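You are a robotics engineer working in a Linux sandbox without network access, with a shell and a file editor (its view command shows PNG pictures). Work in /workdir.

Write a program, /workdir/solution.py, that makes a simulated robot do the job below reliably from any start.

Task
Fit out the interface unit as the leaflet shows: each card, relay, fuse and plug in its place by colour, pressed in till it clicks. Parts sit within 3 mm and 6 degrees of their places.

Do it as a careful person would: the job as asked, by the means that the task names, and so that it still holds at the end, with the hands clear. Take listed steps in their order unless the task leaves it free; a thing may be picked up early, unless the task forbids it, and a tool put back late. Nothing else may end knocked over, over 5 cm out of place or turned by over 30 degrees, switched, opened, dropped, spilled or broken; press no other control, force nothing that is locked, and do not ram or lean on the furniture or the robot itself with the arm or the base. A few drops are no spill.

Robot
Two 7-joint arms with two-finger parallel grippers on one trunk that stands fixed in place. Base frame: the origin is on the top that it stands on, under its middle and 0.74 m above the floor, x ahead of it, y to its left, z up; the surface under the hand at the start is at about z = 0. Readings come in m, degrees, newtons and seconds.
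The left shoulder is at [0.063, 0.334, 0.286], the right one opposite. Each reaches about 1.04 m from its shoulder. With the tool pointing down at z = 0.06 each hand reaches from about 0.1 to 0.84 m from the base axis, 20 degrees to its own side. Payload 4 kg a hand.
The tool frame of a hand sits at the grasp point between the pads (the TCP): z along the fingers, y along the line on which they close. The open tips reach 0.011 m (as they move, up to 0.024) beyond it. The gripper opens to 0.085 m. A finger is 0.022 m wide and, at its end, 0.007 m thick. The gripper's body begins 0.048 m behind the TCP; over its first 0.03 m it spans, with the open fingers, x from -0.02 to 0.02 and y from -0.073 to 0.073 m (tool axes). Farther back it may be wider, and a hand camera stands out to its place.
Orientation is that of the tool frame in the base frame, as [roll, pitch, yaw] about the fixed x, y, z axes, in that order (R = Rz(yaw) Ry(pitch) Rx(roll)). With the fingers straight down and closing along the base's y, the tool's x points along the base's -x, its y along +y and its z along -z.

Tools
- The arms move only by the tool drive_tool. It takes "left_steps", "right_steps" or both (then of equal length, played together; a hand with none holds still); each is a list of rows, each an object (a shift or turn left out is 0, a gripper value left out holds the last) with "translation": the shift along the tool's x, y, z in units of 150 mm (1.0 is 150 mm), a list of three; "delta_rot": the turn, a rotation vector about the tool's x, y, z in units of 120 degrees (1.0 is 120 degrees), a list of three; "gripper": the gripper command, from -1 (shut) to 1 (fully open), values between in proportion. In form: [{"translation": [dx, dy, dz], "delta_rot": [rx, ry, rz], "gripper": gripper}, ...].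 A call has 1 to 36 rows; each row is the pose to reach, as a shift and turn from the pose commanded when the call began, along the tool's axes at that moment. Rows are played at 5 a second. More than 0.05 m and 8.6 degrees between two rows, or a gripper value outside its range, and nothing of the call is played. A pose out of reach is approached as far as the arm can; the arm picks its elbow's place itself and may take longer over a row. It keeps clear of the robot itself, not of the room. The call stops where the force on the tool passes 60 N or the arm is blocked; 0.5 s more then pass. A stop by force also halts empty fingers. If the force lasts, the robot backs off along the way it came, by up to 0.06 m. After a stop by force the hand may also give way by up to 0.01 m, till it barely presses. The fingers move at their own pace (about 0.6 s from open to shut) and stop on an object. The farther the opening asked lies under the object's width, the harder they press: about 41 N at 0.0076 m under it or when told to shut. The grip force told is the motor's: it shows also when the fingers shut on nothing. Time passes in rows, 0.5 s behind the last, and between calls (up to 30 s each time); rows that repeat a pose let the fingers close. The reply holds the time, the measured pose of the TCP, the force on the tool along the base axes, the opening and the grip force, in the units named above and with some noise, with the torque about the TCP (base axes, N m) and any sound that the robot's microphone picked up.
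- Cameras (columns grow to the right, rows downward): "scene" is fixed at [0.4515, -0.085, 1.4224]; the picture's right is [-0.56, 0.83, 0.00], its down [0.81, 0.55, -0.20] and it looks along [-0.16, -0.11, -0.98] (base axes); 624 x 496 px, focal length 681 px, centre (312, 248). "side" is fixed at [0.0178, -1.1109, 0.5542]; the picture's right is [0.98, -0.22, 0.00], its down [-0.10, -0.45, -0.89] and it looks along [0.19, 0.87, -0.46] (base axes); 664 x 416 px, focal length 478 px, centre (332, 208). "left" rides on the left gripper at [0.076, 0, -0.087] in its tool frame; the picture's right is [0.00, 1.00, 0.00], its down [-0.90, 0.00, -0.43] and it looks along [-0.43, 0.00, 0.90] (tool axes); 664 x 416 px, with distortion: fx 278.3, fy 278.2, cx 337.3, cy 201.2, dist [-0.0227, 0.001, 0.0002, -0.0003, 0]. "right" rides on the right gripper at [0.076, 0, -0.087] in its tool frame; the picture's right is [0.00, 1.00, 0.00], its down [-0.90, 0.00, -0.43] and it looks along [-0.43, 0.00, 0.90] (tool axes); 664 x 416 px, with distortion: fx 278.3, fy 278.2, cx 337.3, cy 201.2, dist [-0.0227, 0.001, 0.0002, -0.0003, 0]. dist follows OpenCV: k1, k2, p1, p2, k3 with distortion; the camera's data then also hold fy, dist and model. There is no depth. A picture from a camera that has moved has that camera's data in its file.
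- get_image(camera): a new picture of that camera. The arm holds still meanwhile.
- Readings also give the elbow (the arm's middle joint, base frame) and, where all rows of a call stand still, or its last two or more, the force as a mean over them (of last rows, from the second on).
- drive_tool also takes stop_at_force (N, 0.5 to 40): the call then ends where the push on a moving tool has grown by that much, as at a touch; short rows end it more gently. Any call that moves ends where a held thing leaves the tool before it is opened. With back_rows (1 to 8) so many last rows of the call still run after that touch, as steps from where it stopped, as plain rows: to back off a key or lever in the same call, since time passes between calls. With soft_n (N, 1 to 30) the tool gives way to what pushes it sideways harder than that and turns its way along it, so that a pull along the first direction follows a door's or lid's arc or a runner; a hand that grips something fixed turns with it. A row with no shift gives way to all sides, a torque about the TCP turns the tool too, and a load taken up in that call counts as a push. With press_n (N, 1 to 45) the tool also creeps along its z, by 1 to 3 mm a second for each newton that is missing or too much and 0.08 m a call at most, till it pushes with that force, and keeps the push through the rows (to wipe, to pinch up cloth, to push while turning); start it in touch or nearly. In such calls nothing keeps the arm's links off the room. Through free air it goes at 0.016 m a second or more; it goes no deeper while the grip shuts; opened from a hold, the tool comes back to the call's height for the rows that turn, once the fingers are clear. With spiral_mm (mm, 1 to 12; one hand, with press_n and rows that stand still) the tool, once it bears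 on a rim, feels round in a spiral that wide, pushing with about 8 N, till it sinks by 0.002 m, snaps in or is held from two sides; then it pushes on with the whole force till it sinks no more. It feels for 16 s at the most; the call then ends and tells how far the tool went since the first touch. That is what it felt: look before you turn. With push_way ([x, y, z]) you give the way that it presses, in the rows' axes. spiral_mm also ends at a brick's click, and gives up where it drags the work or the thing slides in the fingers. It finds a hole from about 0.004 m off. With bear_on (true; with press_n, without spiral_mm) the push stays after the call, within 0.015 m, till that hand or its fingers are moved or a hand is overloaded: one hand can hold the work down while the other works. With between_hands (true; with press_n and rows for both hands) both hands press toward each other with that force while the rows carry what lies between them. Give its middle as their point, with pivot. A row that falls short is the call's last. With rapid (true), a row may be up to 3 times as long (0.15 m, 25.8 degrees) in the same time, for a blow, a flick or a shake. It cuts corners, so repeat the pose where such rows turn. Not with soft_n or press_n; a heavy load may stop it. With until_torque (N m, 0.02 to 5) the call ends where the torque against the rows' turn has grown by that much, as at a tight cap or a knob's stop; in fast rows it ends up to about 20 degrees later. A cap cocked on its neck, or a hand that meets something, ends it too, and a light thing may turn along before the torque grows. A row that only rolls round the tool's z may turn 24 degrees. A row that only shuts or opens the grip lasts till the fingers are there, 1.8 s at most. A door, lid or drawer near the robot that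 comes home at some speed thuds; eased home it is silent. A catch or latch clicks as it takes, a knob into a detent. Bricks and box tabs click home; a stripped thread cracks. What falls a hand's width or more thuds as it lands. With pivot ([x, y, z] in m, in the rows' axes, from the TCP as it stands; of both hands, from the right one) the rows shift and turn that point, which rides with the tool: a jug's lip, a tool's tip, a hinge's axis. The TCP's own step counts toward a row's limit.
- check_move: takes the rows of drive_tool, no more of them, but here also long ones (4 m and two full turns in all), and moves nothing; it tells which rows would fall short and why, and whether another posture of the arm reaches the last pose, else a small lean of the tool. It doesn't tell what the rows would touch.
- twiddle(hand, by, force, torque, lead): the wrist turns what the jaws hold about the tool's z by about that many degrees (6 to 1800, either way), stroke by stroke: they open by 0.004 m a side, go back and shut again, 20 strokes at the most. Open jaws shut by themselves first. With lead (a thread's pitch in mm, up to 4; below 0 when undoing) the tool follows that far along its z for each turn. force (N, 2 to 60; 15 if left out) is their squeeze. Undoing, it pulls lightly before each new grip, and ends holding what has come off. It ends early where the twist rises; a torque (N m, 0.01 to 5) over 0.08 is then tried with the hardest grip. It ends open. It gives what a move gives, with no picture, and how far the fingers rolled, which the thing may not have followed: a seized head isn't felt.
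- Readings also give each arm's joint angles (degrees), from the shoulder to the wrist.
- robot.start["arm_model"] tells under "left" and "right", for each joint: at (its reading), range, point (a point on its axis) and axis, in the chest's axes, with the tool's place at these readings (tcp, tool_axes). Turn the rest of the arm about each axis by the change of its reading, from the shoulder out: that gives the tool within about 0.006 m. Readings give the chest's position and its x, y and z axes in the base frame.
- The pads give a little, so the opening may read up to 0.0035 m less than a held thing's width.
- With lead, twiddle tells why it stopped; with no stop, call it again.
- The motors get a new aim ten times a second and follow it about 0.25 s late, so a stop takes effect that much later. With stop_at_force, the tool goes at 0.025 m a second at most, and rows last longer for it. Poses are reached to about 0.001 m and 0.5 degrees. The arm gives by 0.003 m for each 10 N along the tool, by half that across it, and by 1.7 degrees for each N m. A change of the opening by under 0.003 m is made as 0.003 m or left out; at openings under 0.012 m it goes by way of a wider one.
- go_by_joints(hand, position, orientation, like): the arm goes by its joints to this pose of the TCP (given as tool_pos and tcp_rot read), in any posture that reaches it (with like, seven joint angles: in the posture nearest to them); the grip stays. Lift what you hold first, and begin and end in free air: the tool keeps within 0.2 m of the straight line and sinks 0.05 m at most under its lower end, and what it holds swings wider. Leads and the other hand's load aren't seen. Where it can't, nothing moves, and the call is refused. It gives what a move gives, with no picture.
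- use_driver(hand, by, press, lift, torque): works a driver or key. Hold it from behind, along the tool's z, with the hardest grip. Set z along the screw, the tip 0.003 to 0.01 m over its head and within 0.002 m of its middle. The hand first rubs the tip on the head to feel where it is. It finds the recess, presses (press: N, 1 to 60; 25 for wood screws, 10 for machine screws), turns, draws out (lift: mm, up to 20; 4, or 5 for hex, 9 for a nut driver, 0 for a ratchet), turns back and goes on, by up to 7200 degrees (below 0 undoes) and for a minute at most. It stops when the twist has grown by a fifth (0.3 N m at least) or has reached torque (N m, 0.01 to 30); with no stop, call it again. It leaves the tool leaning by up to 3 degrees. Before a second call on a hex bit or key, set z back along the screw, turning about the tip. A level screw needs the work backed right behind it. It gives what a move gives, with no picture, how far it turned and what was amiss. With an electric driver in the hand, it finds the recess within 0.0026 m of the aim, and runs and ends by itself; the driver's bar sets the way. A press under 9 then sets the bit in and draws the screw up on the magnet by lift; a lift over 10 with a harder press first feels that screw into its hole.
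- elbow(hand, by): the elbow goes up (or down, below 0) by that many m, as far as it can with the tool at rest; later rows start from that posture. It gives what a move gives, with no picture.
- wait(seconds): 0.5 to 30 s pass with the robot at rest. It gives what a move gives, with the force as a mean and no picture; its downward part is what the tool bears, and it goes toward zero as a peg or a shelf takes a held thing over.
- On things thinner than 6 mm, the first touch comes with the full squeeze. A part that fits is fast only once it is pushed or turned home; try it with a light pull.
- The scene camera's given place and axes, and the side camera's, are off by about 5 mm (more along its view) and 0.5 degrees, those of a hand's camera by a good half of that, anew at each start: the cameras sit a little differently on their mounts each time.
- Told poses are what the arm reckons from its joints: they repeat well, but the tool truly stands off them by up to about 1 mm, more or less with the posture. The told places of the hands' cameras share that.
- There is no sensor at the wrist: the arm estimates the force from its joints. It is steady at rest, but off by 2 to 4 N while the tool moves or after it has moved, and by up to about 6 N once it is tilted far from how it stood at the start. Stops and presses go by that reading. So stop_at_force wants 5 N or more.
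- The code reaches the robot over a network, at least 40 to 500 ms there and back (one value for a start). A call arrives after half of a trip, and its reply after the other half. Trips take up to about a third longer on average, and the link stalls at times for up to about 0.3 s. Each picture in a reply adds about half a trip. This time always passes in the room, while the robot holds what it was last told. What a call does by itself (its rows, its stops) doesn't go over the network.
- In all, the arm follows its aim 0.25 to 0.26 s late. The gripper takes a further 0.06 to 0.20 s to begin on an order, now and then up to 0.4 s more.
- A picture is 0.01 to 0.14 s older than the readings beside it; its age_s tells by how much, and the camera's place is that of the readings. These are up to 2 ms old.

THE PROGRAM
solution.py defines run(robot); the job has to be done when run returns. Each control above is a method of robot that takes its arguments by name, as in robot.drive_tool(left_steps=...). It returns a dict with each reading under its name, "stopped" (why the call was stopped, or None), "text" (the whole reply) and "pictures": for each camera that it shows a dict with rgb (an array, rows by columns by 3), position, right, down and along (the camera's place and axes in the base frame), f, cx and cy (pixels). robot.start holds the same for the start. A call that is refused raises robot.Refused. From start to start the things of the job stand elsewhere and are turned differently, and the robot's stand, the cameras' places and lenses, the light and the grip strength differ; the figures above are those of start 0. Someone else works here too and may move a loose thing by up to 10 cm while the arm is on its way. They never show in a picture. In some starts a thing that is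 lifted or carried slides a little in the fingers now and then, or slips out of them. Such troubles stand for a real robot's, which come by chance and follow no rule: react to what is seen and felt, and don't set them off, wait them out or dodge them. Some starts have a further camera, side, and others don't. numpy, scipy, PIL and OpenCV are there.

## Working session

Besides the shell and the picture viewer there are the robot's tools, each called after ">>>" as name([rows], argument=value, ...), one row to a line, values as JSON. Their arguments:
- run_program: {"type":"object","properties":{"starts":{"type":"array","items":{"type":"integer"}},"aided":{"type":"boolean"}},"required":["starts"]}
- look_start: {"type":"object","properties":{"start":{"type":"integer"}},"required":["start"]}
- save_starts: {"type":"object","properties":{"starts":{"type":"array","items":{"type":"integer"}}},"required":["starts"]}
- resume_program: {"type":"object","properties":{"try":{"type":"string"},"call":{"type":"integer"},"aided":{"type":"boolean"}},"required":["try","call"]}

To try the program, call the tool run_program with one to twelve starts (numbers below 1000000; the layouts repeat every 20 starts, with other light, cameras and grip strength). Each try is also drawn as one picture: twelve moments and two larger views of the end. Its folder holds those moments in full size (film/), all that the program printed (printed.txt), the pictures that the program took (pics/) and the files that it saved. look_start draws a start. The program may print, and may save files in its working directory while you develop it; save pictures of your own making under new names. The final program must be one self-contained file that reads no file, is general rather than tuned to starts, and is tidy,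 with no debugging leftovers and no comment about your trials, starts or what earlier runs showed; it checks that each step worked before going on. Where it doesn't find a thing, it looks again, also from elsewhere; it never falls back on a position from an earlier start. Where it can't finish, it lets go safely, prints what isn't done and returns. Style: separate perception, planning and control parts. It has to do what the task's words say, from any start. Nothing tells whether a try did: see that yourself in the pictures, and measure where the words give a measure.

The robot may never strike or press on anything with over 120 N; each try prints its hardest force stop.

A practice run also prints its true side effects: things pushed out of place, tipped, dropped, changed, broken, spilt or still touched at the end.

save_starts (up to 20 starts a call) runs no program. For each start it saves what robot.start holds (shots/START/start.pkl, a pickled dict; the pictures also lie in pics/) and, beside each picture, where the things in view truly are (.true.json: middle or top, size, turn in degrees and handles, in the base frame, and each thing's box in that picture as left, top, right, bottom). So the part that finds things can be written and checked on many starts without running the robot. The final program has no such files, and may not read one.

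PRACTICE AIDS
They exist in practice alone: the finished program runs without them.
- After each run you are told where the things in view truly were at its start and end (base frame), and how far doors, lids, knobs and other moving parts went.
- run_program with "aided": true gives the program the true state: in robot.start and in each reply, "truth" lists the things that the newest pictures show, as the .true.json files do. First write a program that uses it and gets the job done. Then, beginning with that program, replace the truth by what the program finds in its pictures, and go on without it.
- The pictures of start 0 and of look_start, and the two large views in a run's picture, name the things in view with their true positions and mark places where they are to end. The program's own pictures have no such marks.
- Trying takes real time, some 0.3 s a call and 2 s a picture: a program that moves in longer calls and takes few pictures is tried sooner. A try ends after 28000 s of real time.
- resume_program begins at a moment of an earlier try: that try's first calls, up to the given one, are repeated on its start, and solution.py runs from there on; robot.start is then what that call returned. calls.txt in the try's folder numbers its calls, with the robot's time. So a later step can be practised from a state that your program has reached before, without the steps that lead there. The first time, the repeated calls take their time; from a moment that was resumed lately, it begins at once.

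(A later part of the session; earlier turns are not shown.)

```bash
cd /workdir && cat dev/src/23_find.py
```

```text
# ======================================================================================================================
# Perception: finding the things of the job
# ======================================================================================================================


@dataclass(eq=False)
class Part:
    kind: Kind
    colour: str
    pose: np.ndarray
    loose: bool = False   # it rests on a level top instead of standing in a pocket, slot or socket

    def __str__(self):
        return f"{self.colour} {self.kind.name}"

    @property
    def centre(self):
        return apply(self.pose, self.kind.middle)

    @property
    def bulk(self):
        return self.kind.solids.at(self.pose)


def best_of(fits):
    return max(fits, key=lambda fit: fit.merit)


def locate_unit(view):
    return refit_unit(view, search_widely([view], UNIT, flat_pose(320, 0, -90), (200, 400), 180, 28, blockers=ROBOT_BULK))


def refit_unit(view, pose):
    """Fits the unit with a camera that is not calibrated yet, so that it may seem a little too near, far or tilted."""
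    line = unit(pose[:3, 3] - view.eye)
    return max((fit_upright([view], UNIT, shift(*depth * line) @ pose, 4, 1, 4, 0.5, reaches=(4, 3, 2.5, 2, 1.5))
                for depth in (-7, 0, 7)), key=lambda fit: fit.support)


def locate(views, shape, near, radius, swivel, level, **options):
    """The pose of a large thing that stands on the bench within the radius of a pose; None if it does not show."""
    fit = fit_upright(views, shape, search_widely(views, shape, near, radius, swivel, level, **options), 4, 1.5, **options)
    return fit.pose if fit.support > 0.2 and fit.agreement > 0.5 else None


def read_leaflet(view, leaflet):
    """The colour for each socket, from the drawing of the finished unit; None if it does not show clearly."""
    nudges = np.array(list(itertools.product(np.arange(-6, 6.1, 0.5), np.arange(-6, 6.1, 0.5), [0])))
    tables = {kind: [] for kind in COLOURS}
    for kind, seat in SOCKETS:
        patch = kind.solids[kind.finishes.index("paint")].surface()[0] * (0.6, 0.9, 0)
        points = apply(leaflet @ PLAN, nudges[:, None] + apply(seat, np.unique(patch, axis=0)) * (PLAN_SCALE, PLAN_SCALE, 0))
        if not view.sees(points[len(nudges) // 2]).all():
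            return None
        tables[kind].append([view.sample(likeness(view, colour), view.pixels(points)).mean(1) * (colour != "white")
                             for colour in COLOURS[kind]])
    nudge = sum(np.max(table, axis=1).sum(0) for table in tables.values()).argmax()
    colours = []
    for kind, table in tables.items():
        shares = np.array(table)[..., nudge]
        for row, column in zip(*linear_sum_assignment(-shares)):
            colours.append(COLOURS[kind][column])
            if colours[-1] != "white" and shares[row, column] < max(0.1, shares[row].max()):
                return None
    return colours


def recognise(views, kind, poses, blockers):
    """The part that stands in about one of the poses, in a pocket or slot; None if there is none."""
    fits = [fit_upright(views, kind, pose, 2, 1.5, 0.3, 1.5, paint=COLOURS[kind], blockers=blockers) for pose in poses]
    fit = best_of(fits)
    shares = {colour: agreement(views, kind, fit.pose, colour, blockers) for colour in COLOURS[kind]}
    colour = max(shares, key=shares.get)
    return Part(kind, colour, fit.pose) if fit.support > 0.3 and shares[colour] > 0.45 else None


def parts_in_holder(views, holder, blockers):
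    """The holder's pose, the right way round, and the parts that stand in it."""
    holder = best_of(fit_upright(views, HOLDER, holder @ flip, 3, 1.5, paint="rose", blockers=blockers)
                     for flip in HALF_TURNS).pose
    found = [recognise(views, kind, [holder @ seat], blockers + HOLDER.solids.at(holder)) for kind, seat in POCKETS]
    return holder, [part for part in found if part]


def cards_in_rack(views, rack, slots, blockers):
    """The rack's pose and the cards that stand in it, given the slots that are thought to be filled."""
    rack = fit_upright(views, rack_with_cards(slots), rack, 3, 1.5, paint=COLOURS[CARD], blockers=blockers).pose
    found = []
    for slot in SLOTS:
        around = joined(CARD.solids.at(other) for other in slots if other is not slot) + RACK_BULK
        found.append(recognise(views, CARD, [rack @ slot @ flip for flip in HALF_TURNS], blockers + around.at(rack)))
    return rack, [card for card in found if card]


def spot_paint(views, colour, spots, blockers):
    """Places in a level grid of spots, clearest first, where the views show a patch of the colour."""
    cover = np.zeros(spots.shape[:2], np.float32)
    for view in views:
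        values = view.sample(likeness(view, colour), view.pixels(spots))
        values[values > 0] *= view.sees(spots[values > 0], blockers)
        cover = np.maximum(cover, cv2.blur(values, (7, 7)))
    places = []
    while cover.max() > 0.2 and len(places) < 5:
        places.append(spots[np.unravel_index(cover.argmax(), cover.shape)])
        cover[np.linalg.norm(spots - places[-1], axis=-1) < 30] = 0
    return places


def identify_loose(views, kind, colour, place, blockers):
    """Fits of a part that rests on the bench near the place, in each way that its colours allow, best first."""
    poses = np.concatenate([shift(*place[:2]) @ turn("z", np.arange(0, 360, 10)) @ rest for rest in kind.rests])
    cell = max(1.0, kind.height / 50)
    matches, guesses = search(views, kind, poses, 22 * cell, 12, cell, blockers, colour), []
    for score, pose in matches:
        if score > 0.6 * matches[0][0] and len(guesses) < 8 and not any(kind.alike(pose, other) for other in guesses):
            guesses.append(pose)
    fits = [fit_upright(views, kind, pose, 2, 5, paint=colour, blockers=blockers) for pose in guesses]
    return sorted(fits, key=lambda fit: -fit.merit)


def refit_part(view, part, blockers):
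    """Fits a part again from close by, where it may be up to a centimetre from where it was thought to be."""
    level = part.bulk.corners()[..., 2].max() - 4
    guesses = [shift(*nudge) @ part.pose for nudge in ((0, 0), (3, 0), (-3, 0), (0, 3), (0, -3))]
    if part.loose:
        poses = shift(*part.centre) @ turn("z", np.arange(-15, 16, 5)) @ shift(*-part.centre) @ part.pose
        guesses += [pose for _, pose in search([view], part.kind, poses, 10, level, 1, blockers, part.colour)[:2]]
    return best_of(fit_upright([view], part.kind, guess, 2, 2.5, 0.3, 0.3 if part.loose else 1.5, paint=part.colour,
                               blockers=blockers) for guess in guesses)


def fit_held(view, part, grip):
    """Fits the part between the fingers. It may have slid down, as it hangs now or as it hung when it was lifted.

    Only a slide across the line of sight shows, so of these two ways the one is tried that lies more across it.
    """
    pose, pads = view.tool @ inverse(grip), view.tool @ shift(z=finger_tip(view.opening) - 10)
    sight = apply(inverse(pose), view.eye) - part.kind.middle
    up = min(pose[2, :3], part.pose[2, :3], key=lambda way: abs(way @ sight))
    slides = np.arange(0, 13, 1.5)
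    fits = [fit_edges([view], part.kind, pose @ shift(*-slide * up), pads, (0.3, 0.5, 0.3, 0.2, 0.3, 0.2),
                      paint=part.colour, reaches=(2.5, 2, 1.5)) for slide in slides]
    merits = np.array([fit.merit * fit.agreement for fit in fits]) * np.exp(-slides / 25)
    return fits[merits.argmax() if merits.max() > 1.1 * merits[0] else 0]


# ======================================================================================================================
# Perception: what is known about the bench
# ======================================================================================================================


@dataclass
class Bench:
    unit: np.ndarray = None
    leaflet: np.ndarray = None
    holder: np.ndarray = None
    rack: np.ndarray = None
    parts: list = field(default_factory=list)     # those that wait to be fitted
    fitted: dict = field(default_factory=dict)    # by the number of the socket
    unexplored: Solids = field(default_factory=lambda: box(4000, 4000, (0, 280)))

    def things(self, without=None):
        """All that stands on the bench and may hide something."""
        fixtures = ((UNIT_BULK, self.unit), (LEAFLET_BULK, self.leaflet), (HOLDER.solids, self.holder),
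                    (RACK_BULK, self.rack))
        return (ROBOT_BULK + joined(bulk.at(pose) for bulk, pose in fixtures if pose is not None)
                + joined(part.bulk for part in self.parts + list(self.fitted.values()) if part is not without))

    def obstacles(self, without=None):
        borders = BENCH_BORDERS.at(flat_pose(320, -185, -90) if self.unit is None else self.unit)
        return self.things(without) + BENCH_TOP + borders + self.unexplored

    def spots(self, cell, level):
        """A level grid over the bench top."""
        xs, ys = np.meshgrid(*(np.arange(*span, cell) for span in BENCH_AREA))
        return apply(self.unit, np.stack([xs, ys, np.full(xs.shape, level)], axis=-1))
```

```bash
cd /workdir && cat dev/src/30_kin.py dev/src/32_look.py dev/src/33_grip.py
```

```text
# ======================================================================================================================
# Planning: arm postures and routes
# ======================================================================================================================

ELBOW_SWINGS = np.array([0, -15, 15, -30, 30, -45, 45, -60, 60])
PARKED = np.array([0.0, -5, 0, 45, 0, 45, 0])


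def zyz_angles(rotations, flip):
    """Angles of turns about z, y and z that make up the rotations; flip (1 or -1) is the sign of the middle one."""
    first = np.arctan2(flip * rotations[..., 1, 2], flip * rotations[..., 0, 2])
    middle = flip * np.arccos(np.clip(rotations[..., 2, 2], -1, 1))
    last = np.arctan2(flip * rotations[..., 2, 1], -flip * rotations[..., 2, 0])
    return np.degrees(np.stack([first, middle, last], axis=-1))


class Kinematics:
    """One arm: three joints at the shoulder, one at the elbow and three at the wrist."""

    def __init__(self, model, chest):
        self.limits = np.array(model["range"], float)
        self.axes, self.points = np.zeros((7, 3)), np.zeros((7, 3))
        moved = np.eye(4)
        for i, reading in enumerate(model["at"]):
            back = inverse(moved) @ chest
            self.axes[i] = unit(back[:3, :3] @ model["axis"][i])
            self.points[i] = apply(back, 1000 * np.array(model["point"][i]))
            moved = moved @ self.joint_motion(i, np.array([reading]))[0]
        tool_axes = Rotation.from_matrix(np.array(model["tool_axes"]).T).as_matrix()
        self.home = inverse(moved) @ chest @ pose_of(tool_axes, 1000 * np.array(model["tcp"]))
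        self.signs = np.sign(self.axes.sum(1))
        heights = np.r_[self.points[[1, 3, 5], 2], self.home[2, 3]]
        self.shoulder = np.r_[self.points[0, :2], heights[0]]
        self.upper, self.fore, self.hand = np.diff(heights)
        self.links = joined(box(0, 0, span, radius).at(shift(*self.points[joint]))
                            for joint, span, radius in ((1, (170, self.upper), 60), (3, (0, self.fore), 56)))

    def joint_motion(self, joint, angles):
        rotations = Rotation.from_rotvec(np.outer(angles, self.axes[joint]), degrees=True).as_matrix()
        return pose_of(rotations, self.points[joint] - rotations @ self.points[joint])

    def forward(self, postures):
        """The tool's poses and the poses of the two long links, for rows of joint angles."""
        postures = np.atleast_2d(postures)
        chain = list(itertools.accumulate((self.joint_motion(i, postures[:, i]) for i in range(7)), np.matmul))
        return chain[6] @ self.home, np.stack([chain[2], chain[4]], axis=1) @ self.links.poses

    def tool(self, posture):
        return self.forward(posture)[0][0]

    def postures(self, tools):
        """Joint angles (tools x options x 7) for the elbow swings and both wrist bends, and how strained each is."""
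        span = tools[:, None, :3, 3] - self.hand * tools[:, None, :3, 2] - self.shoulder
        distance, ahead = np.linalg.norm(span, axis=-1, keepdims=True), unit(span)
        along = np.clip((distance ** 2 + self.upper ** 2 - self.fore ** 2) / (2 * distance), -self.upper, self.upper)
        aside = unit(np.cross(UP, ahead))
        swing = np.radians(ELBOW_SWINGS)[:, None]
        outward = np.cross(ahead, aside) * np.cos(swing) + aside * np.sin(swing)
        upper = (ahead * along + outward * np.sqrt(self.upper ** 2 - along ** 2)) / self.upper
        hinge = np.cross(outward, ahead)
        bend = np.degrees(np.arccos(np.clip((upper * unit(span - self.upper * upper)).sum(-1), -1, 1)))
        frames = np.stack([np.cross(hinge, upper), hinge, upper], axis=-1)
        forward, backward = zyz_angles(frames, 1), zyz_angles(frames, -1)
        shoulder = np.where(np.abs(forward[..., 2:]) <= 90, forward, backward)
        forearm = frames @ turn("y", bend)[..., :3, :3]
        wrist = np.swapaxes(forearm, -1, -2) @ tools[:, None, :3, :3] @ self.home[:3, :3].T
        angles = np.concatenate([np.concatenate([shoulder, bend[..., None], zyz_angles(wrist, flip)], axis=-1)
                                 for flip in (1, -1)], axis=1) * self.signs
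        room = np.minimum(angles - self.limits[:, 0], self.limits[:, 1] - angles) - (10, 4, 10, 2, 10, 4, 8)
        room[..., 3] = np.minimum(room[..., 3], angles[..., 3] - 22)
        strain = (np.exp(-np.maximum(room, 0) / 6).sum(-1) + np.tile(np.abs(ELBOW_SWINGS), 2) / 90
                  + np.abs(angles[..., 4]) / 180)
        return angles, np.where(room.min(-1) > 0, strain, np.inf)

    def best_postures(self, tools, rise, obstacles):
        """For each pose the easiest posture at the top of a straight rise from it, and its cost (inf if none)."""
        low, strain = self.postures(tools)
        high, strain_high = self.postures(raised(tools, rise))
        costs = np.maximum(strain, strain_high)
        costs[np.abs(high - low)[..., 3:].max(-1) > 70] = np.inf
        for postures in (low, high) if rise else (low,):
            left = np.isfinite(costs)
            gaps = obstacles.gaps(self.forward(postures[left])[1], self.links, 50) if left.any() else 0
            costs[left] += np.where(gaps > 10, (50 - gaps) / 60, np.inf)
        best, rows = costs.argmin(1), np.arange(len(tools))
        return high[rows, best], costs[rows, best]

    def reaching(self, posture, goal):
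        """The posture near the given one that brings the tool to the goal, leaning where it has to."""
        weights = np.array([1, 1, 1, 0.7, 0.7, 0.7])
        for _ in range(8):
            tools = self.forward(posture + np.r_[np.zeros((1, 7)), np.eye(7)])[0]
            errors = np.array([twist_of(inverse(goal) @ tool) for tool in tools]) * weights
            slopes = errors[1:] - errors[0]
            step = np.linalg.solve(slopes @ slopes.T + 0.3 * np.eye(7), -slopes @ errors[0])
            posture = np.clip(posture + np.clip(step, -15, 15), self.limits[:, 0] + 3, self.limits[:, 1] - 1)
        return posture

    def bulk(self, posture, opening):
        tools, links = self.forward(posture)
        return Solids(links[0], self.links.half, self.links.radius) + hand_bulk(opening).at(tools[0])


def plan_route(kinematics, start, goal, load, obstacles, barred=()):
    """Postures between which the joints can move evenly while the arm and its load keep clear; None if none is found."""

    def gaps(postures):
        tools, links = kinematics.forward(postures)
        return np.minimum(obstacles.gaps(tools[:, None] @ load.poses, load, 25),
                          obstacles.gaps(links, kinematics.links, 25))

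    end_gaps = gaps([start, goal])
    end_points = kinematics.forward([start, goal])[0][:, :3, 3]

    def is_clear(a, b):
        if any(np.abs(np.r_[a, b] - leg).max() < 2 for leg in barred):
            return False
        postures = np.linspace(a, b, int(np.abs(a - b).max() / 2) + 3)
        away = np.linalg.norm(kinematics.forward(postures)[0][:, None, :3, 3] - end_points, axis=-1)
        return (gaps(postures) >= np.minimum(18, (end_gaps - 1.5 + 0.15 * away).min(1))).all()

    nodes = [start, goal] + [np.where([1, 0, 0, 0, 1, 0, 1], posture, PARKED) for posture in (start, goal)]
    for offsets in ([(0, 0, 50), (0, 0, 110), (0, 0, 200)],
                    [(x, y, z) for x, y in ((90, 0), (-70, 0), (30, 90), (30, -90)) for z in (90, 220)] + [(0, 0, 350)]):
        nodes += [kinematics.reaching(posture, shift(*offset) @ kinematics.tool(posture)) for offset in offsets
                  for posture in (start, goal, (start + goal) / 2)]
        queue, reached = [(0.0, 0.0, (0,))], set()
        while queue:
            _, length, path = heapq.heappop(queue)
            last = path[-1]
            if last in reached or (len(path) > 1 and not is_clear(nodes[path[-2]], nodes[last])):
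                continue
            if last == 1:
                return [nodes[i] for i in path[1:]]
            reached.add(last)
            for i in set(range(len(nodes))) - reached:
                total = length + np.linalg.norm(nodes[i] - nodes[last]) + 10
                heapq.heappush(queue, (total + np.linalg.norm(nodes[i] - goal), total, path + (i,)))
    return None


# ======================================================================================================================
# Planning: where to look from
# ======================================================================================================================

VIEW_DIRECTIONS = [(0, 0)] + [(azimuth, slant) for slant in (14, 28, 42) for azimuth in range(0, 360, 45)]
VIEW_POSES = np.array([turn("z", azimuth) @ turn("y", slant) @ turn("z", roll - azimuth) @ turn("x", 180)
                       for azimuth, slant in VIEW_DIRECTIONS for roll in range(0, 360, 30)])


def patch(centre, width, length=None):
    """A level grid of points around a place."""
    steps = np.linspace(-0.5, 0.5, 5)
    return centre + np.array([(a * width, b * (length or width), 0) for a in steps for b in steps])


def plan_views(arm, points, distance, obstacles, blockers, earlier=(), line=-UP):
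    """Postures, best first, in which the camera sees the points along about the given line and unlike earlier views."""
    cameras = shift(*points.mean(0)) @ VIEW_POSES @ shift(z=-distance) @ turn("x", -8)
    tools = cameras @ inverse(CAMERA_MOUNT)
    postures, costs = arm.kinematics.best_postures(tools, 0, obstacles)
    bulk = hand_bulk(FULL_OPENING)
    costs[obstacles.gaps(tools[:, None] @ bulk.poses, bulk) < 22] = np.inf
    costs += np.abs(postures - arm.posture).max(1) / 90
    costs += np.degrees(np.arccos(np.clip(VIEW_POSES[:, :3, 2] @ unit(line), -1, 1))) / 22
    own = fingers(FULL_OPENING) + finger_links(FULL_OPENING)
    for i in np.flatnonzero(np.isfinite(costs)):
        seen = (arm.camera.frames(arm.camera.pixels(apply(inverse(cameras[i]), points)), 15)
                & ~(own.grown(5).at(tools[i]) + blockers).hide(cameras[i, :3, 3], points))
        costs[i] += 12 * (1 - seen.mean())
        costs[i] += sum(5 * ramp(difference(cameras[i], view.pose)[1], 100, 20) for view in earlier)
    return [(costs[i], postures[i], tools[i]) for i in np.argsort(costs)[:6] if np.isfinite(costs[i])]


# ======================================================================================================================
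# Planning: grips, and transfers of a part from one place to another
# ======================================================================================================================

GRIP_PLAY = 10.0     # how much wider than a part the fingers are as they come down around it
LEAST_GAP = 1.4      # between the fingers and anything that they must not touch
MOST_TILT = 58.0     # of the tool from the vertical


@dataclass(eq=False)
class Grip:
    pose: np.ndarray   # of the tool in the part's frame
    width: float
    cost: float


@dataclass(eq=False)
class Transfer:
    """A way to take a part to a target pose, with the postures above both ends."""
    arm: "Arm"
    grip: Grip
    target: np.ndarray
    above_source: np.ndarray
    above_target: np.ndarray
    cost: float
    staged: bool = False   # the target is a free place on the bench


@lru_cache(maxsize=None)
def grip_table(kind, axis):
    """Tool poses (angles x offsets) that close along an axis of the part, and how much of it the pads then cover."""
    hold = kind.holds[axis]
    middle = hold.poses[0] @ pose_of(np.roll(np.eye(3), axis - 1, axis=0))
    half = np.roll(hold.half[0], 1 - axis)
    tip = finger_tip(2 * half[1])
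    offsets = [(x, 0, depth - tip) for x in range(-14, 15, 2) for depth in np.arange(-4, 16, 1.0)]
    poses = turn("y", np.arange(0, 360, 5))[:, None] @ pose_of(position=offsets)
    section = np.array([(x, 0, z, 1) for x in np.linspace(-0.95, 0.95, 20) * half[0]
                        for z in np.linspace(-0.95, 0.95, 20) * half[2]])
    x, _, z, _ = np.moveaxis(inverse(poses).astype(np.float32) @ section.T.astype(np.float32), -2, 0)
    covered = (np.abs(x) < PAD_WIDTH / 2) & (z < tip) & (z > tip - PAD_LENGTH)
    return middle @ poses, 4 * half[0] * half[2] * covered.mean(-1)


def tilts(tools):
    return np.degrees(np.arccos(np.clip(-tools[..., 2, 2], -1, 1)))


def fitting_grips(kind, ends, least_area=40):
    """Grips whose fingers keep clear at all the ends, each of which is a pose of the part with the obstacles there."""
    grips = []
    for axis, hold in kind.holds.items():
        if any(abs(pose[2, axis]) > 0.3 for pose, _ in ends):
            continue
        width = 2 * hold.half[0, axis]
        poses, areas = grip_table(kind, axis)
        leans = np.array([tilts(pose @ poses) for pose, _ in ends])
        costs = 1.5 * np.log(400 / np.clip(areas, 1, 400)) + 0.5 * ((leans / 45) ** 2).sum(0) + areas / 4000
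        costs[(areas < least_area) | (leans > MOST_TILT).any(0)] = np.inf
        jaws = fingers(width + GRIP_PLAY, width) + finger_links(width + GRIP_PLAY).grown(1.5)
        flanges = kind.solids[kind.solids.half[:, axis] > width / 2 + 3]
        for pose, obstacles in ends:
            left = np.isfinite(costs)
            around = obstacles.near(apply(pose, kind.middle), 190) + flanges.at(pose)
            gaps = around.gaps((pose @ poses[left])[:, None] @ jaws.poses, jaws, 5)
            costs[left] += np.where(gaps < LEAST_GAP, np.inf, 0.12 * (5 - gaps))
        for row, offset in enumerate(costs.argmin(1)):
            if np.isfinite(costs[row, offset]):
                grips += [Grip(poses[row, offset] @ flip, width, costs[row, offset]) for flip in HALF_TURNS]
    return grips


def reach_costs(arm, grips, poses, lift, obstacles):
    """For a part in each of the poses and each of the grips: the posture above it, and its cost (inf if none)."""
    tools = (poses[:, None] @ np.array([grip.pose for grip in grips])).reshape(-1, 4, 4)
    postures, costs = arm.kinematics.best_postures(tools, lift, obstacles)
    for height in (0, lift / 2, lift):
        left = np.isfinite(costs)
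        gaps = obstacles.gaps(raised(tools[left, None], height) @ HAND_BODY.poses, HAND_BODY, 20)
        costs[left] += np.where(gaps < 6, np.inf, (20 - gaps) / 25)
    return postures.reshape(len(poses), len(grips), 7), costs.reshape(len(poses), len(grips))


def transfers(arm, kind, grips, source, targets, obstacles, most=None):
    """The ways in which an arm can take a part from the source to any of the targets, with the given grips."""
    if not grips:
        return []
    (starts,), (costs,) = reach_costs(arm, grips, source[None], kind.lift, obstacles)
    costs = costs + [grip.cost for grip in grips]
    chosen = [i for i in np.argsort(costs)[:most] if np.isfinite(costs[i])]
    if not chosen:
        return []
    ends, end_costs = reach_costs(arm, [grips[i] for i in chosen], targets, kind.lift, obstacles)
    totals = costs[chosen] + end_costs + np.abs(ends - starts[chosen]).max(-1) / 250
    return [Transfer(arm, grips[chosen[j]], targets[i], starts[chosen[j]], ends[i, j], totals[i, j])
            for i, j in zip(*np.nonzero(np.isfinite(totals)))]


def free_places(bench, part, count=14):
    """Places on the bench, spread out and as near the part as may be, with room for it and the fingers."""
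    spots = bench.spots(20, 0.0)[2:-2, 2:-2].reshape(-1, 3)
    room = box(0, 0, (0, 40))
    gaps = bench.things(part).gaps(pose_of(position=spots)[:, None] @ room.poses, room, 150)
    costs = np.linalg.norm(spots - part.centre, axis=1) / 4 - np.minimum(gaps, 110)
    costs[(gaps < 0.7 * part.kind.height + 35) | (spots[:, 0] < 130)] = np.inf
    places = []
    while len(places) < count and np.isfinite(costs.min()):
        places.append(spots[costs.argmin()])
        costs[np.linalg.norm(spots - places[-1], axis=1) < 75] = np.inf
    return places


def plan_direct(part, seat, bench, workspaces):
    """Transfers straight into the socket. The workspaces give the obstacles for each arm."""
    plans = []
    for target in seat @ part.kind.turns:
        grips = fitting_grips(part.kind, [(part.pose, bench.obstacles(part)), (target, bench.obstacles(part))])
        for arm, obstacles in workspaces.items():
            plans += transfers(arm, part.kind, grips, part.pose, target[None], obstacles)
    return plans


def plan_staged(part, seat, bench, workspaces):
    """Transfers that lay the part on a free place, turned so that it can be taken into the socket from there."""
    kind, plans = part.kind, []
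    layings = np.concatenate([shift(*place) @ turn("z", np.arange(0, 360, 30)) for place in free_places(bench, part)])
    for rest in kind.lyings:
        places, onward = layings @ rest, {}
        grips = fitting_grips(kind, [(part.pose, bench.obstacles(part)), (rest, BENCH_TOP)], least_area=12)
        for target in seat @ kind.turns if grips else []:
            onward_grips = fitting_grips(kind, [(target, bench.obstacles(part)), (rest, BENCH_TOP)])
            for arm, obstacles in workspaces.items():
                for way in transfers(arm, kind, onward_grips, target, places, obstacles, most=4):
                    onward[way.target.tobytes()] = min(way.cost, onward.get(way.target.tobytes(), np.inf))
        good = sorted(places, key=lambda place: onward.get(place.tobytes(), np.inf))[:min(40, len(onward))]
        for arm, obstacles in workspaces.items() if good else []:
            for way in transfers(arm, kind, grips, part.pose, np.array(good), obstacles, most=8):
                way.cost, way.staged = onward[way.target.tobytes()] + 0.4 * way.cost + 1, True
                plans.append(way)
    return plans
```

```bash
cd /workdir && cat dev/src/40_arm.py dev/src/41_crew.py
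```

```text
# ======================================================================================================================
# Control: one arm
# ======================================================================================================================

TOUCH = 9.0   # N, at which a descent stops


class Setback(Exception):
    """A step did not work out; the bench has to be looked at again before the next attempt."""


@dataclass
class Load:
    part: Part          # with the pose from which it was taken
    grip: np.ndarray    # the tool's pose in the part's frame, as last seen
    width: float


class Arm:
    """One arm with its hand and camera, driven in this program's units."""

    def __init__(self, robot, side):
        self.robot, self.side = robot, side
        start = robot.start
        chest = pose_of(np.array(start["chest axes"], float).T, 1000 * np.array(start["chest position"]))
        self.kinematics = Kinematics(start["arm_model"][side], chest)
        self.camera = Camera.of(start["pictures"][side])
        self.read(start)
        self.load = None     # what the fingers hold
        self.unit = None     # the unit's pose as this arm and its camera make it out

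    def read(self, reply):
        rotation = Rotation.from_euler("xyz", reply[f"{self.side}_tcp_rot"], degrees=True).as_matrix()
        self.pose = pose_of(rotation, 1000 * np.array(reply[f"{self.side}_tool_pos"]))
        self.posture = np.array(reply[f"{self.side}_joint angles"], float)
        self.opening = 1000 * reply[f"{self.side}_grip_width"]
        self.force = np.array(reply[f"{self.side}_wrist_force"], float)
        return reply

    @property
    def parking(self):
        return np.where([0, 0, 0, 0, 1, 0, 1], self.posture, PARKED)

    @property
    def is_parked(self):
        return np.abs(self.posture - self.parking)[[1, 3, 5]].max() < 8

    def drive(self, rows, **options):
        return self.read(self.robot.drive_tool(**{f"{self.side}_steps": rows}, **options))

    def view_of(self, picture):
        return View(self.camera, picture["rgb"].astype(np.float32), camera_pose(picture), self.pose, self.opening)

    def picture(self):
        return self.view_of(self.robot.get_image(camera=self.side)["pictures"][self.side])

    def swing(self, posture):
        """Moves the joints evenly to a posture. Tells whether the robot took the order."""
        legs = int(np.abs(posture - self.posture)[:6].max() / 50) + 1
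        for step in np.linspace(self.posture, posture, legs + 1)[1:]:
            pose = self.kinematics.tool(step)
            angles = Rotation.from_matrix(pose[:3, :3]).as_euler("xyz", degrees=True)
            try:
                reply = self.read(self.robot.go_by_joints(hand=self.side, position=(pose[:3, 3] / 1000).tolist(),
                                                          orientation=angles.tolist(), like=step.tolist()))
            except self.robot.Refused:
                return False
            if reply["stopped"]:
                raise Setback(f"the {self.side} arm was stopped on its way: {reply['stopped']}")
        return True

    def rows_to(self, pose, stride):
        step = twist_of(inverse(self.pose) @ pose)
        count = int(max(np.linalg.norm(step[:3]) / stride, np.linalg.norm(step[3:]) / 4)) + 1
        return [{"translation": (step[:3] * share / 150).tolist(), "delta_rot": (step[3:] * share / 120).tolist()}
                for share in np.linspace(0, 1, min(count, 36) + 1)[1:]]

    def move(self, pose, stride=20.0, **options):
        """Moves the tool along a straight line. Tells whether it arrived."""
        reply = self.drive(self.rows_to(pose, stride), **options)
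        distance, angle = difference(self.pose, pose)
        return not reply["stopped"] and distance < 2.5 and angle < 1.5

    def descend(self, pose):
        """Moves gently, up to a touch. Tells whether it arrived."""
        return self.move(pose, 5, stop_at_force=TOUCH)

    def rise(self, height):
        """Moves straight up, in two goes where a push has left the commanded pose lower than the tool."""
        goal = raised(self.pose, height)
        if not self.move(goal, 12):
            self.move(goal, 12)

    def feel_home(self, force, reach):
        """Feels around for the opening under the load and pushes the load in. Tells whether it clicked."""
        for _ in range(3):
            level, down = self.pose[2, 3], -self.pose[2, :3]
            reply = self.drive([{}] * 10, press_n=force, push_way=down.tolist(), spiral_mm=reach)
            if "snap" in reply.get("heard", ""):
                return True
            if reply["stopped"] or level - self.pose[2, 3] < 2.5:
                break
        return False

    def check_load(self):
        if self.load and self.opening < self.load.width - 4:
            part, self.load = self.load.part, None
            raise Setback(f"the {part} has slipped out of the fingers")

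    def open_to(self, opening):
        if abs(opening - self.opening) > 1.5:
            self.drive([{"gripper": float(np.clip(2 * opening / FULL_OPENING - 1, -1, 1))}])

    def hand(self):
        """The hand and what it holds, in the tool's frame."""
        held = self.load.part.kind.solids.at(inverse(self.load.grip)) if self.load else Solids()
        return hand_bulk(self.opening) + held




# ======================================================================================================================
# Control: moving about and handling parts
# ======================================================================================================================

PUSH = 36.0          # N, for pressing a part home
FIRM_PUSH = 45.0


class Crew:
    """Both arms, of which one works while the other is parked, and what they know about the bench."""

    def __init__(self, robot):
        self.arms = self.left, self.right = Arm(robot, "left"), Arm(robot, "right")
        self.bench = Bench()

    def other(self, arm):
        return self.right if arm is self.left else self.left

    def workspace(self, arm, without=None):
        """The obstacles for an arm once the other one is parked."""
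        other = self.other(arm)
        return self.bench.obstacles(without) + other.kinematics.bulk(other.parking, FULL_OPENING)

    def go(self, arm, posture):
        """Takes an arm to a posture by a clear route. Tells whether there was one."""
        other, barred = self.other(arm), []
        obstacles = self.bench.obstacles() + other.kinematics.bulk(other.posture, other.opening)
        for _ in range(4):
            route = plan_route(arm.kinematics, arm.posture, posture, arm.hand(), obstacles, barred)
            if route is None:
                return False
            refused = next((step for step in route if not arm.swing(step)), None)
            if refused is None:
                return True
            barred.append(np.r_[arm.posture, refused])
        return False

    def park(self, arm):
        return arm.is_parked or self.go(arm, arm.parking)

    def travel(self, arm, posture, tool):
        self.park(self.other(arm))
        return self.go(arm, arm.kinematics.reaching(posture, tool))

    def has_routes(self, part, transfer):
        """Whether the arm can get to the part, and on with it to its target."""
        arm, grip = transfer.arm, transfer.grip
        legs = ((arm.posture, transfer.above_source, hand_bulk(grip.width + GRIP_PLAY), self.workspace(arm)),
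                (transfer.above_source, transfer.above_target,
                 hand_bulk(grip.width) + part.kind.solids.at(inverse(grip.pose)), self.workspace(arm, part)))
        return all(plan_route(arm.kinematics, *leg) for leg in legs)

    def look(self, points, distance, arms=None, earlier=(), line=-UP, without=None):
        """Takes a picture of the points from about that distance, and from elsewhere than the earlier views."""
        options = [(cost + arm.is_parked, arm, posture, tool) for arm in arms or self.arms
                   for cost, posture, tool in plan_views(arm, points, distance, self.workspace(arm),
                                                         self.bench.things(without), earlier, line)]
        for _, arm, posture, tool in sorted(options, key=lambda option: option[0]):
            if self.travel(arm, posture, tool):
                arm.open_to(FULL_OPENING)
                return arm.picture()
        raise Setback("no camera can get to look at a place")

    def take(self, part, transfer):
        """Looks at the part once more from above its place, grips it and lifts it."""
        arm, grip, lift = transfer.arm, transfer.grip, part.kind.lift
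        arm.open_to(grip.width + GRIP_PLAY)
        if not self.travel(arm, transfer.above_source, raised(part.pose @ grip.pose, lift)):
            raise Setback(f"there is no clear route to the {part}")
        fit = refit_part(arm.picture(), part, self.bench.things(part))
        if fit.support < 0.3 or fit.agreement < 0.25:
            raise Setback(f"the {part} is not where it was")
        part.pose = fit.pose
        goal = part.pose @ grip.pose
        arm.move(raised(goal, min(lift, 40)))
        if not arm.descend(goal):
            arm.rise(lift)
            raise Setback(f"the fingers met something on their way down to the {part}")
        arm.open_to(0)
        if abs(arm.opening - grip.width) > 3.5:
            arm.open_to(grip.width + GRIP_PLAY)
            arm.rise(lift)
            raise Setback(f"the fingers did not close properly on the {part}")
        self.bench.parts.remove(part)
        arm.load = Load(part, grip.pose, grip.width)
        arm.rise(lift)
        arm.check_load()

    def carry(self, arm, posture, target):
        """Carries the load to above a target pose, and returns a picture from there."""
        part = arm.load.part
        if not self.travel(arm, posture, raised(target @ arm.load.grip, part.kind.lift)):
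            raise Setback(f"there is no clear route for the {part}")
        return self.measure_grip(arm)

    def measure_grip(self, arm):
        """Sees how the load sits in the fingers now. Returns the picture."""
        arm.check_load()
        view = arm.picture()
        fit = fit_held(view, arm.load.part, arm.load.grip)
        if fit.support < 0.15 or fit.agreement < 0.25:
            raise Setback(f"the {arm.load.part} does not show in the fingers as it should")
        arm.load.grip = inverse(fit.pose) @ view.tool
        return view

    def release(self, arm, pose, loose):
        """Lets go of the load, which then has that pose, and lifts the hand off it."""
        part, width, arm.load = arm.load.part, arm.load.width, None
        part.pose, part.loose = pose, loose
        arm.open_to(width + GRIP_PLAY - 2)
        arm.rise(min(part.kind.lift, 70))
        return part

    def lay_down(self, transfer):
        arm = transfer.arm
        self.carry(arm, transfer.above_target, transfer.target)
        goal = transfer.target @ arm.load.grip
        arm.move(raised(goal, 25))
        arm.descend(raised(goal, -0.5))
        self.bench.parts.append(self.release(arm, transfer.target, loose=True))

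    def insert(self, transfer, number):
        """Pushes the load into its socket till it clicks, and lets go."""
        arm, part = transfer.arm, transfer.arm.load.part
        view = self.carry(arm, transfer.above_target, transfer.target)
        place = inverse(self.bench.unit) @ transfer.target
        goal = self.sight_unit(arm, view, place) @ place @ arm.load.grip
        arm.move(raised(goal, part.kind.entry + 18))
        if arm.descend(raised(goal, part.kind.entry + 3)):
            arm.descend(raised(goal, part.kind.foot + 2))
        if not arm.feel_home(PUSH, 3) and not arm.feel_home(FIRM_PUSH, 5):
            arm.rise(raised(goal, part.kind.lift)[2, 3] - arm.pose[2, 3])
            raise Setback(f"the {part} does not click into its socket")
        self.bench.fitted[number] = self.release(arm, transfer.target, loose=False)

    def sight_unit(self, arm, view, place):
        """The unit's pose as the arm makes it out in its present posture, to be exact around a place on it."""
        blockers = joined(part.bulk for part in self.bench.fitted.values())
        blockers += arm.load.part.kind.solids.at(view.tool @ inverse(arm.load.grip)).grown(2)
        fit = fit_edges([view], UNIT, arm.unit, arm.unit @ place, (0.4, 0.4, 0.2, 0, 0, 0.1), blockers=blockers,
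                        reaches=(3, 2, 1.5))
        return fit.pose if fit.support > 0.35 else arm.unit

    def put_back(self, arm):
        """Returns the load to where it was taken from."""
        part = arm.load.part
        goal = part.pose @ arm.load.grip
        postures, costs = arm.kinematics.best_postures(goal[None], part.kind.lift, self.workspace(arm))
        self.travel(arm, postures[0], raised(goal, part.kind.lift))
        if not arm.descend(goal) and not part.loose:
            arm.feel_home(12, 3)
        self.bench.parts.append(self.release(arm, part.pose, part.loose))
```

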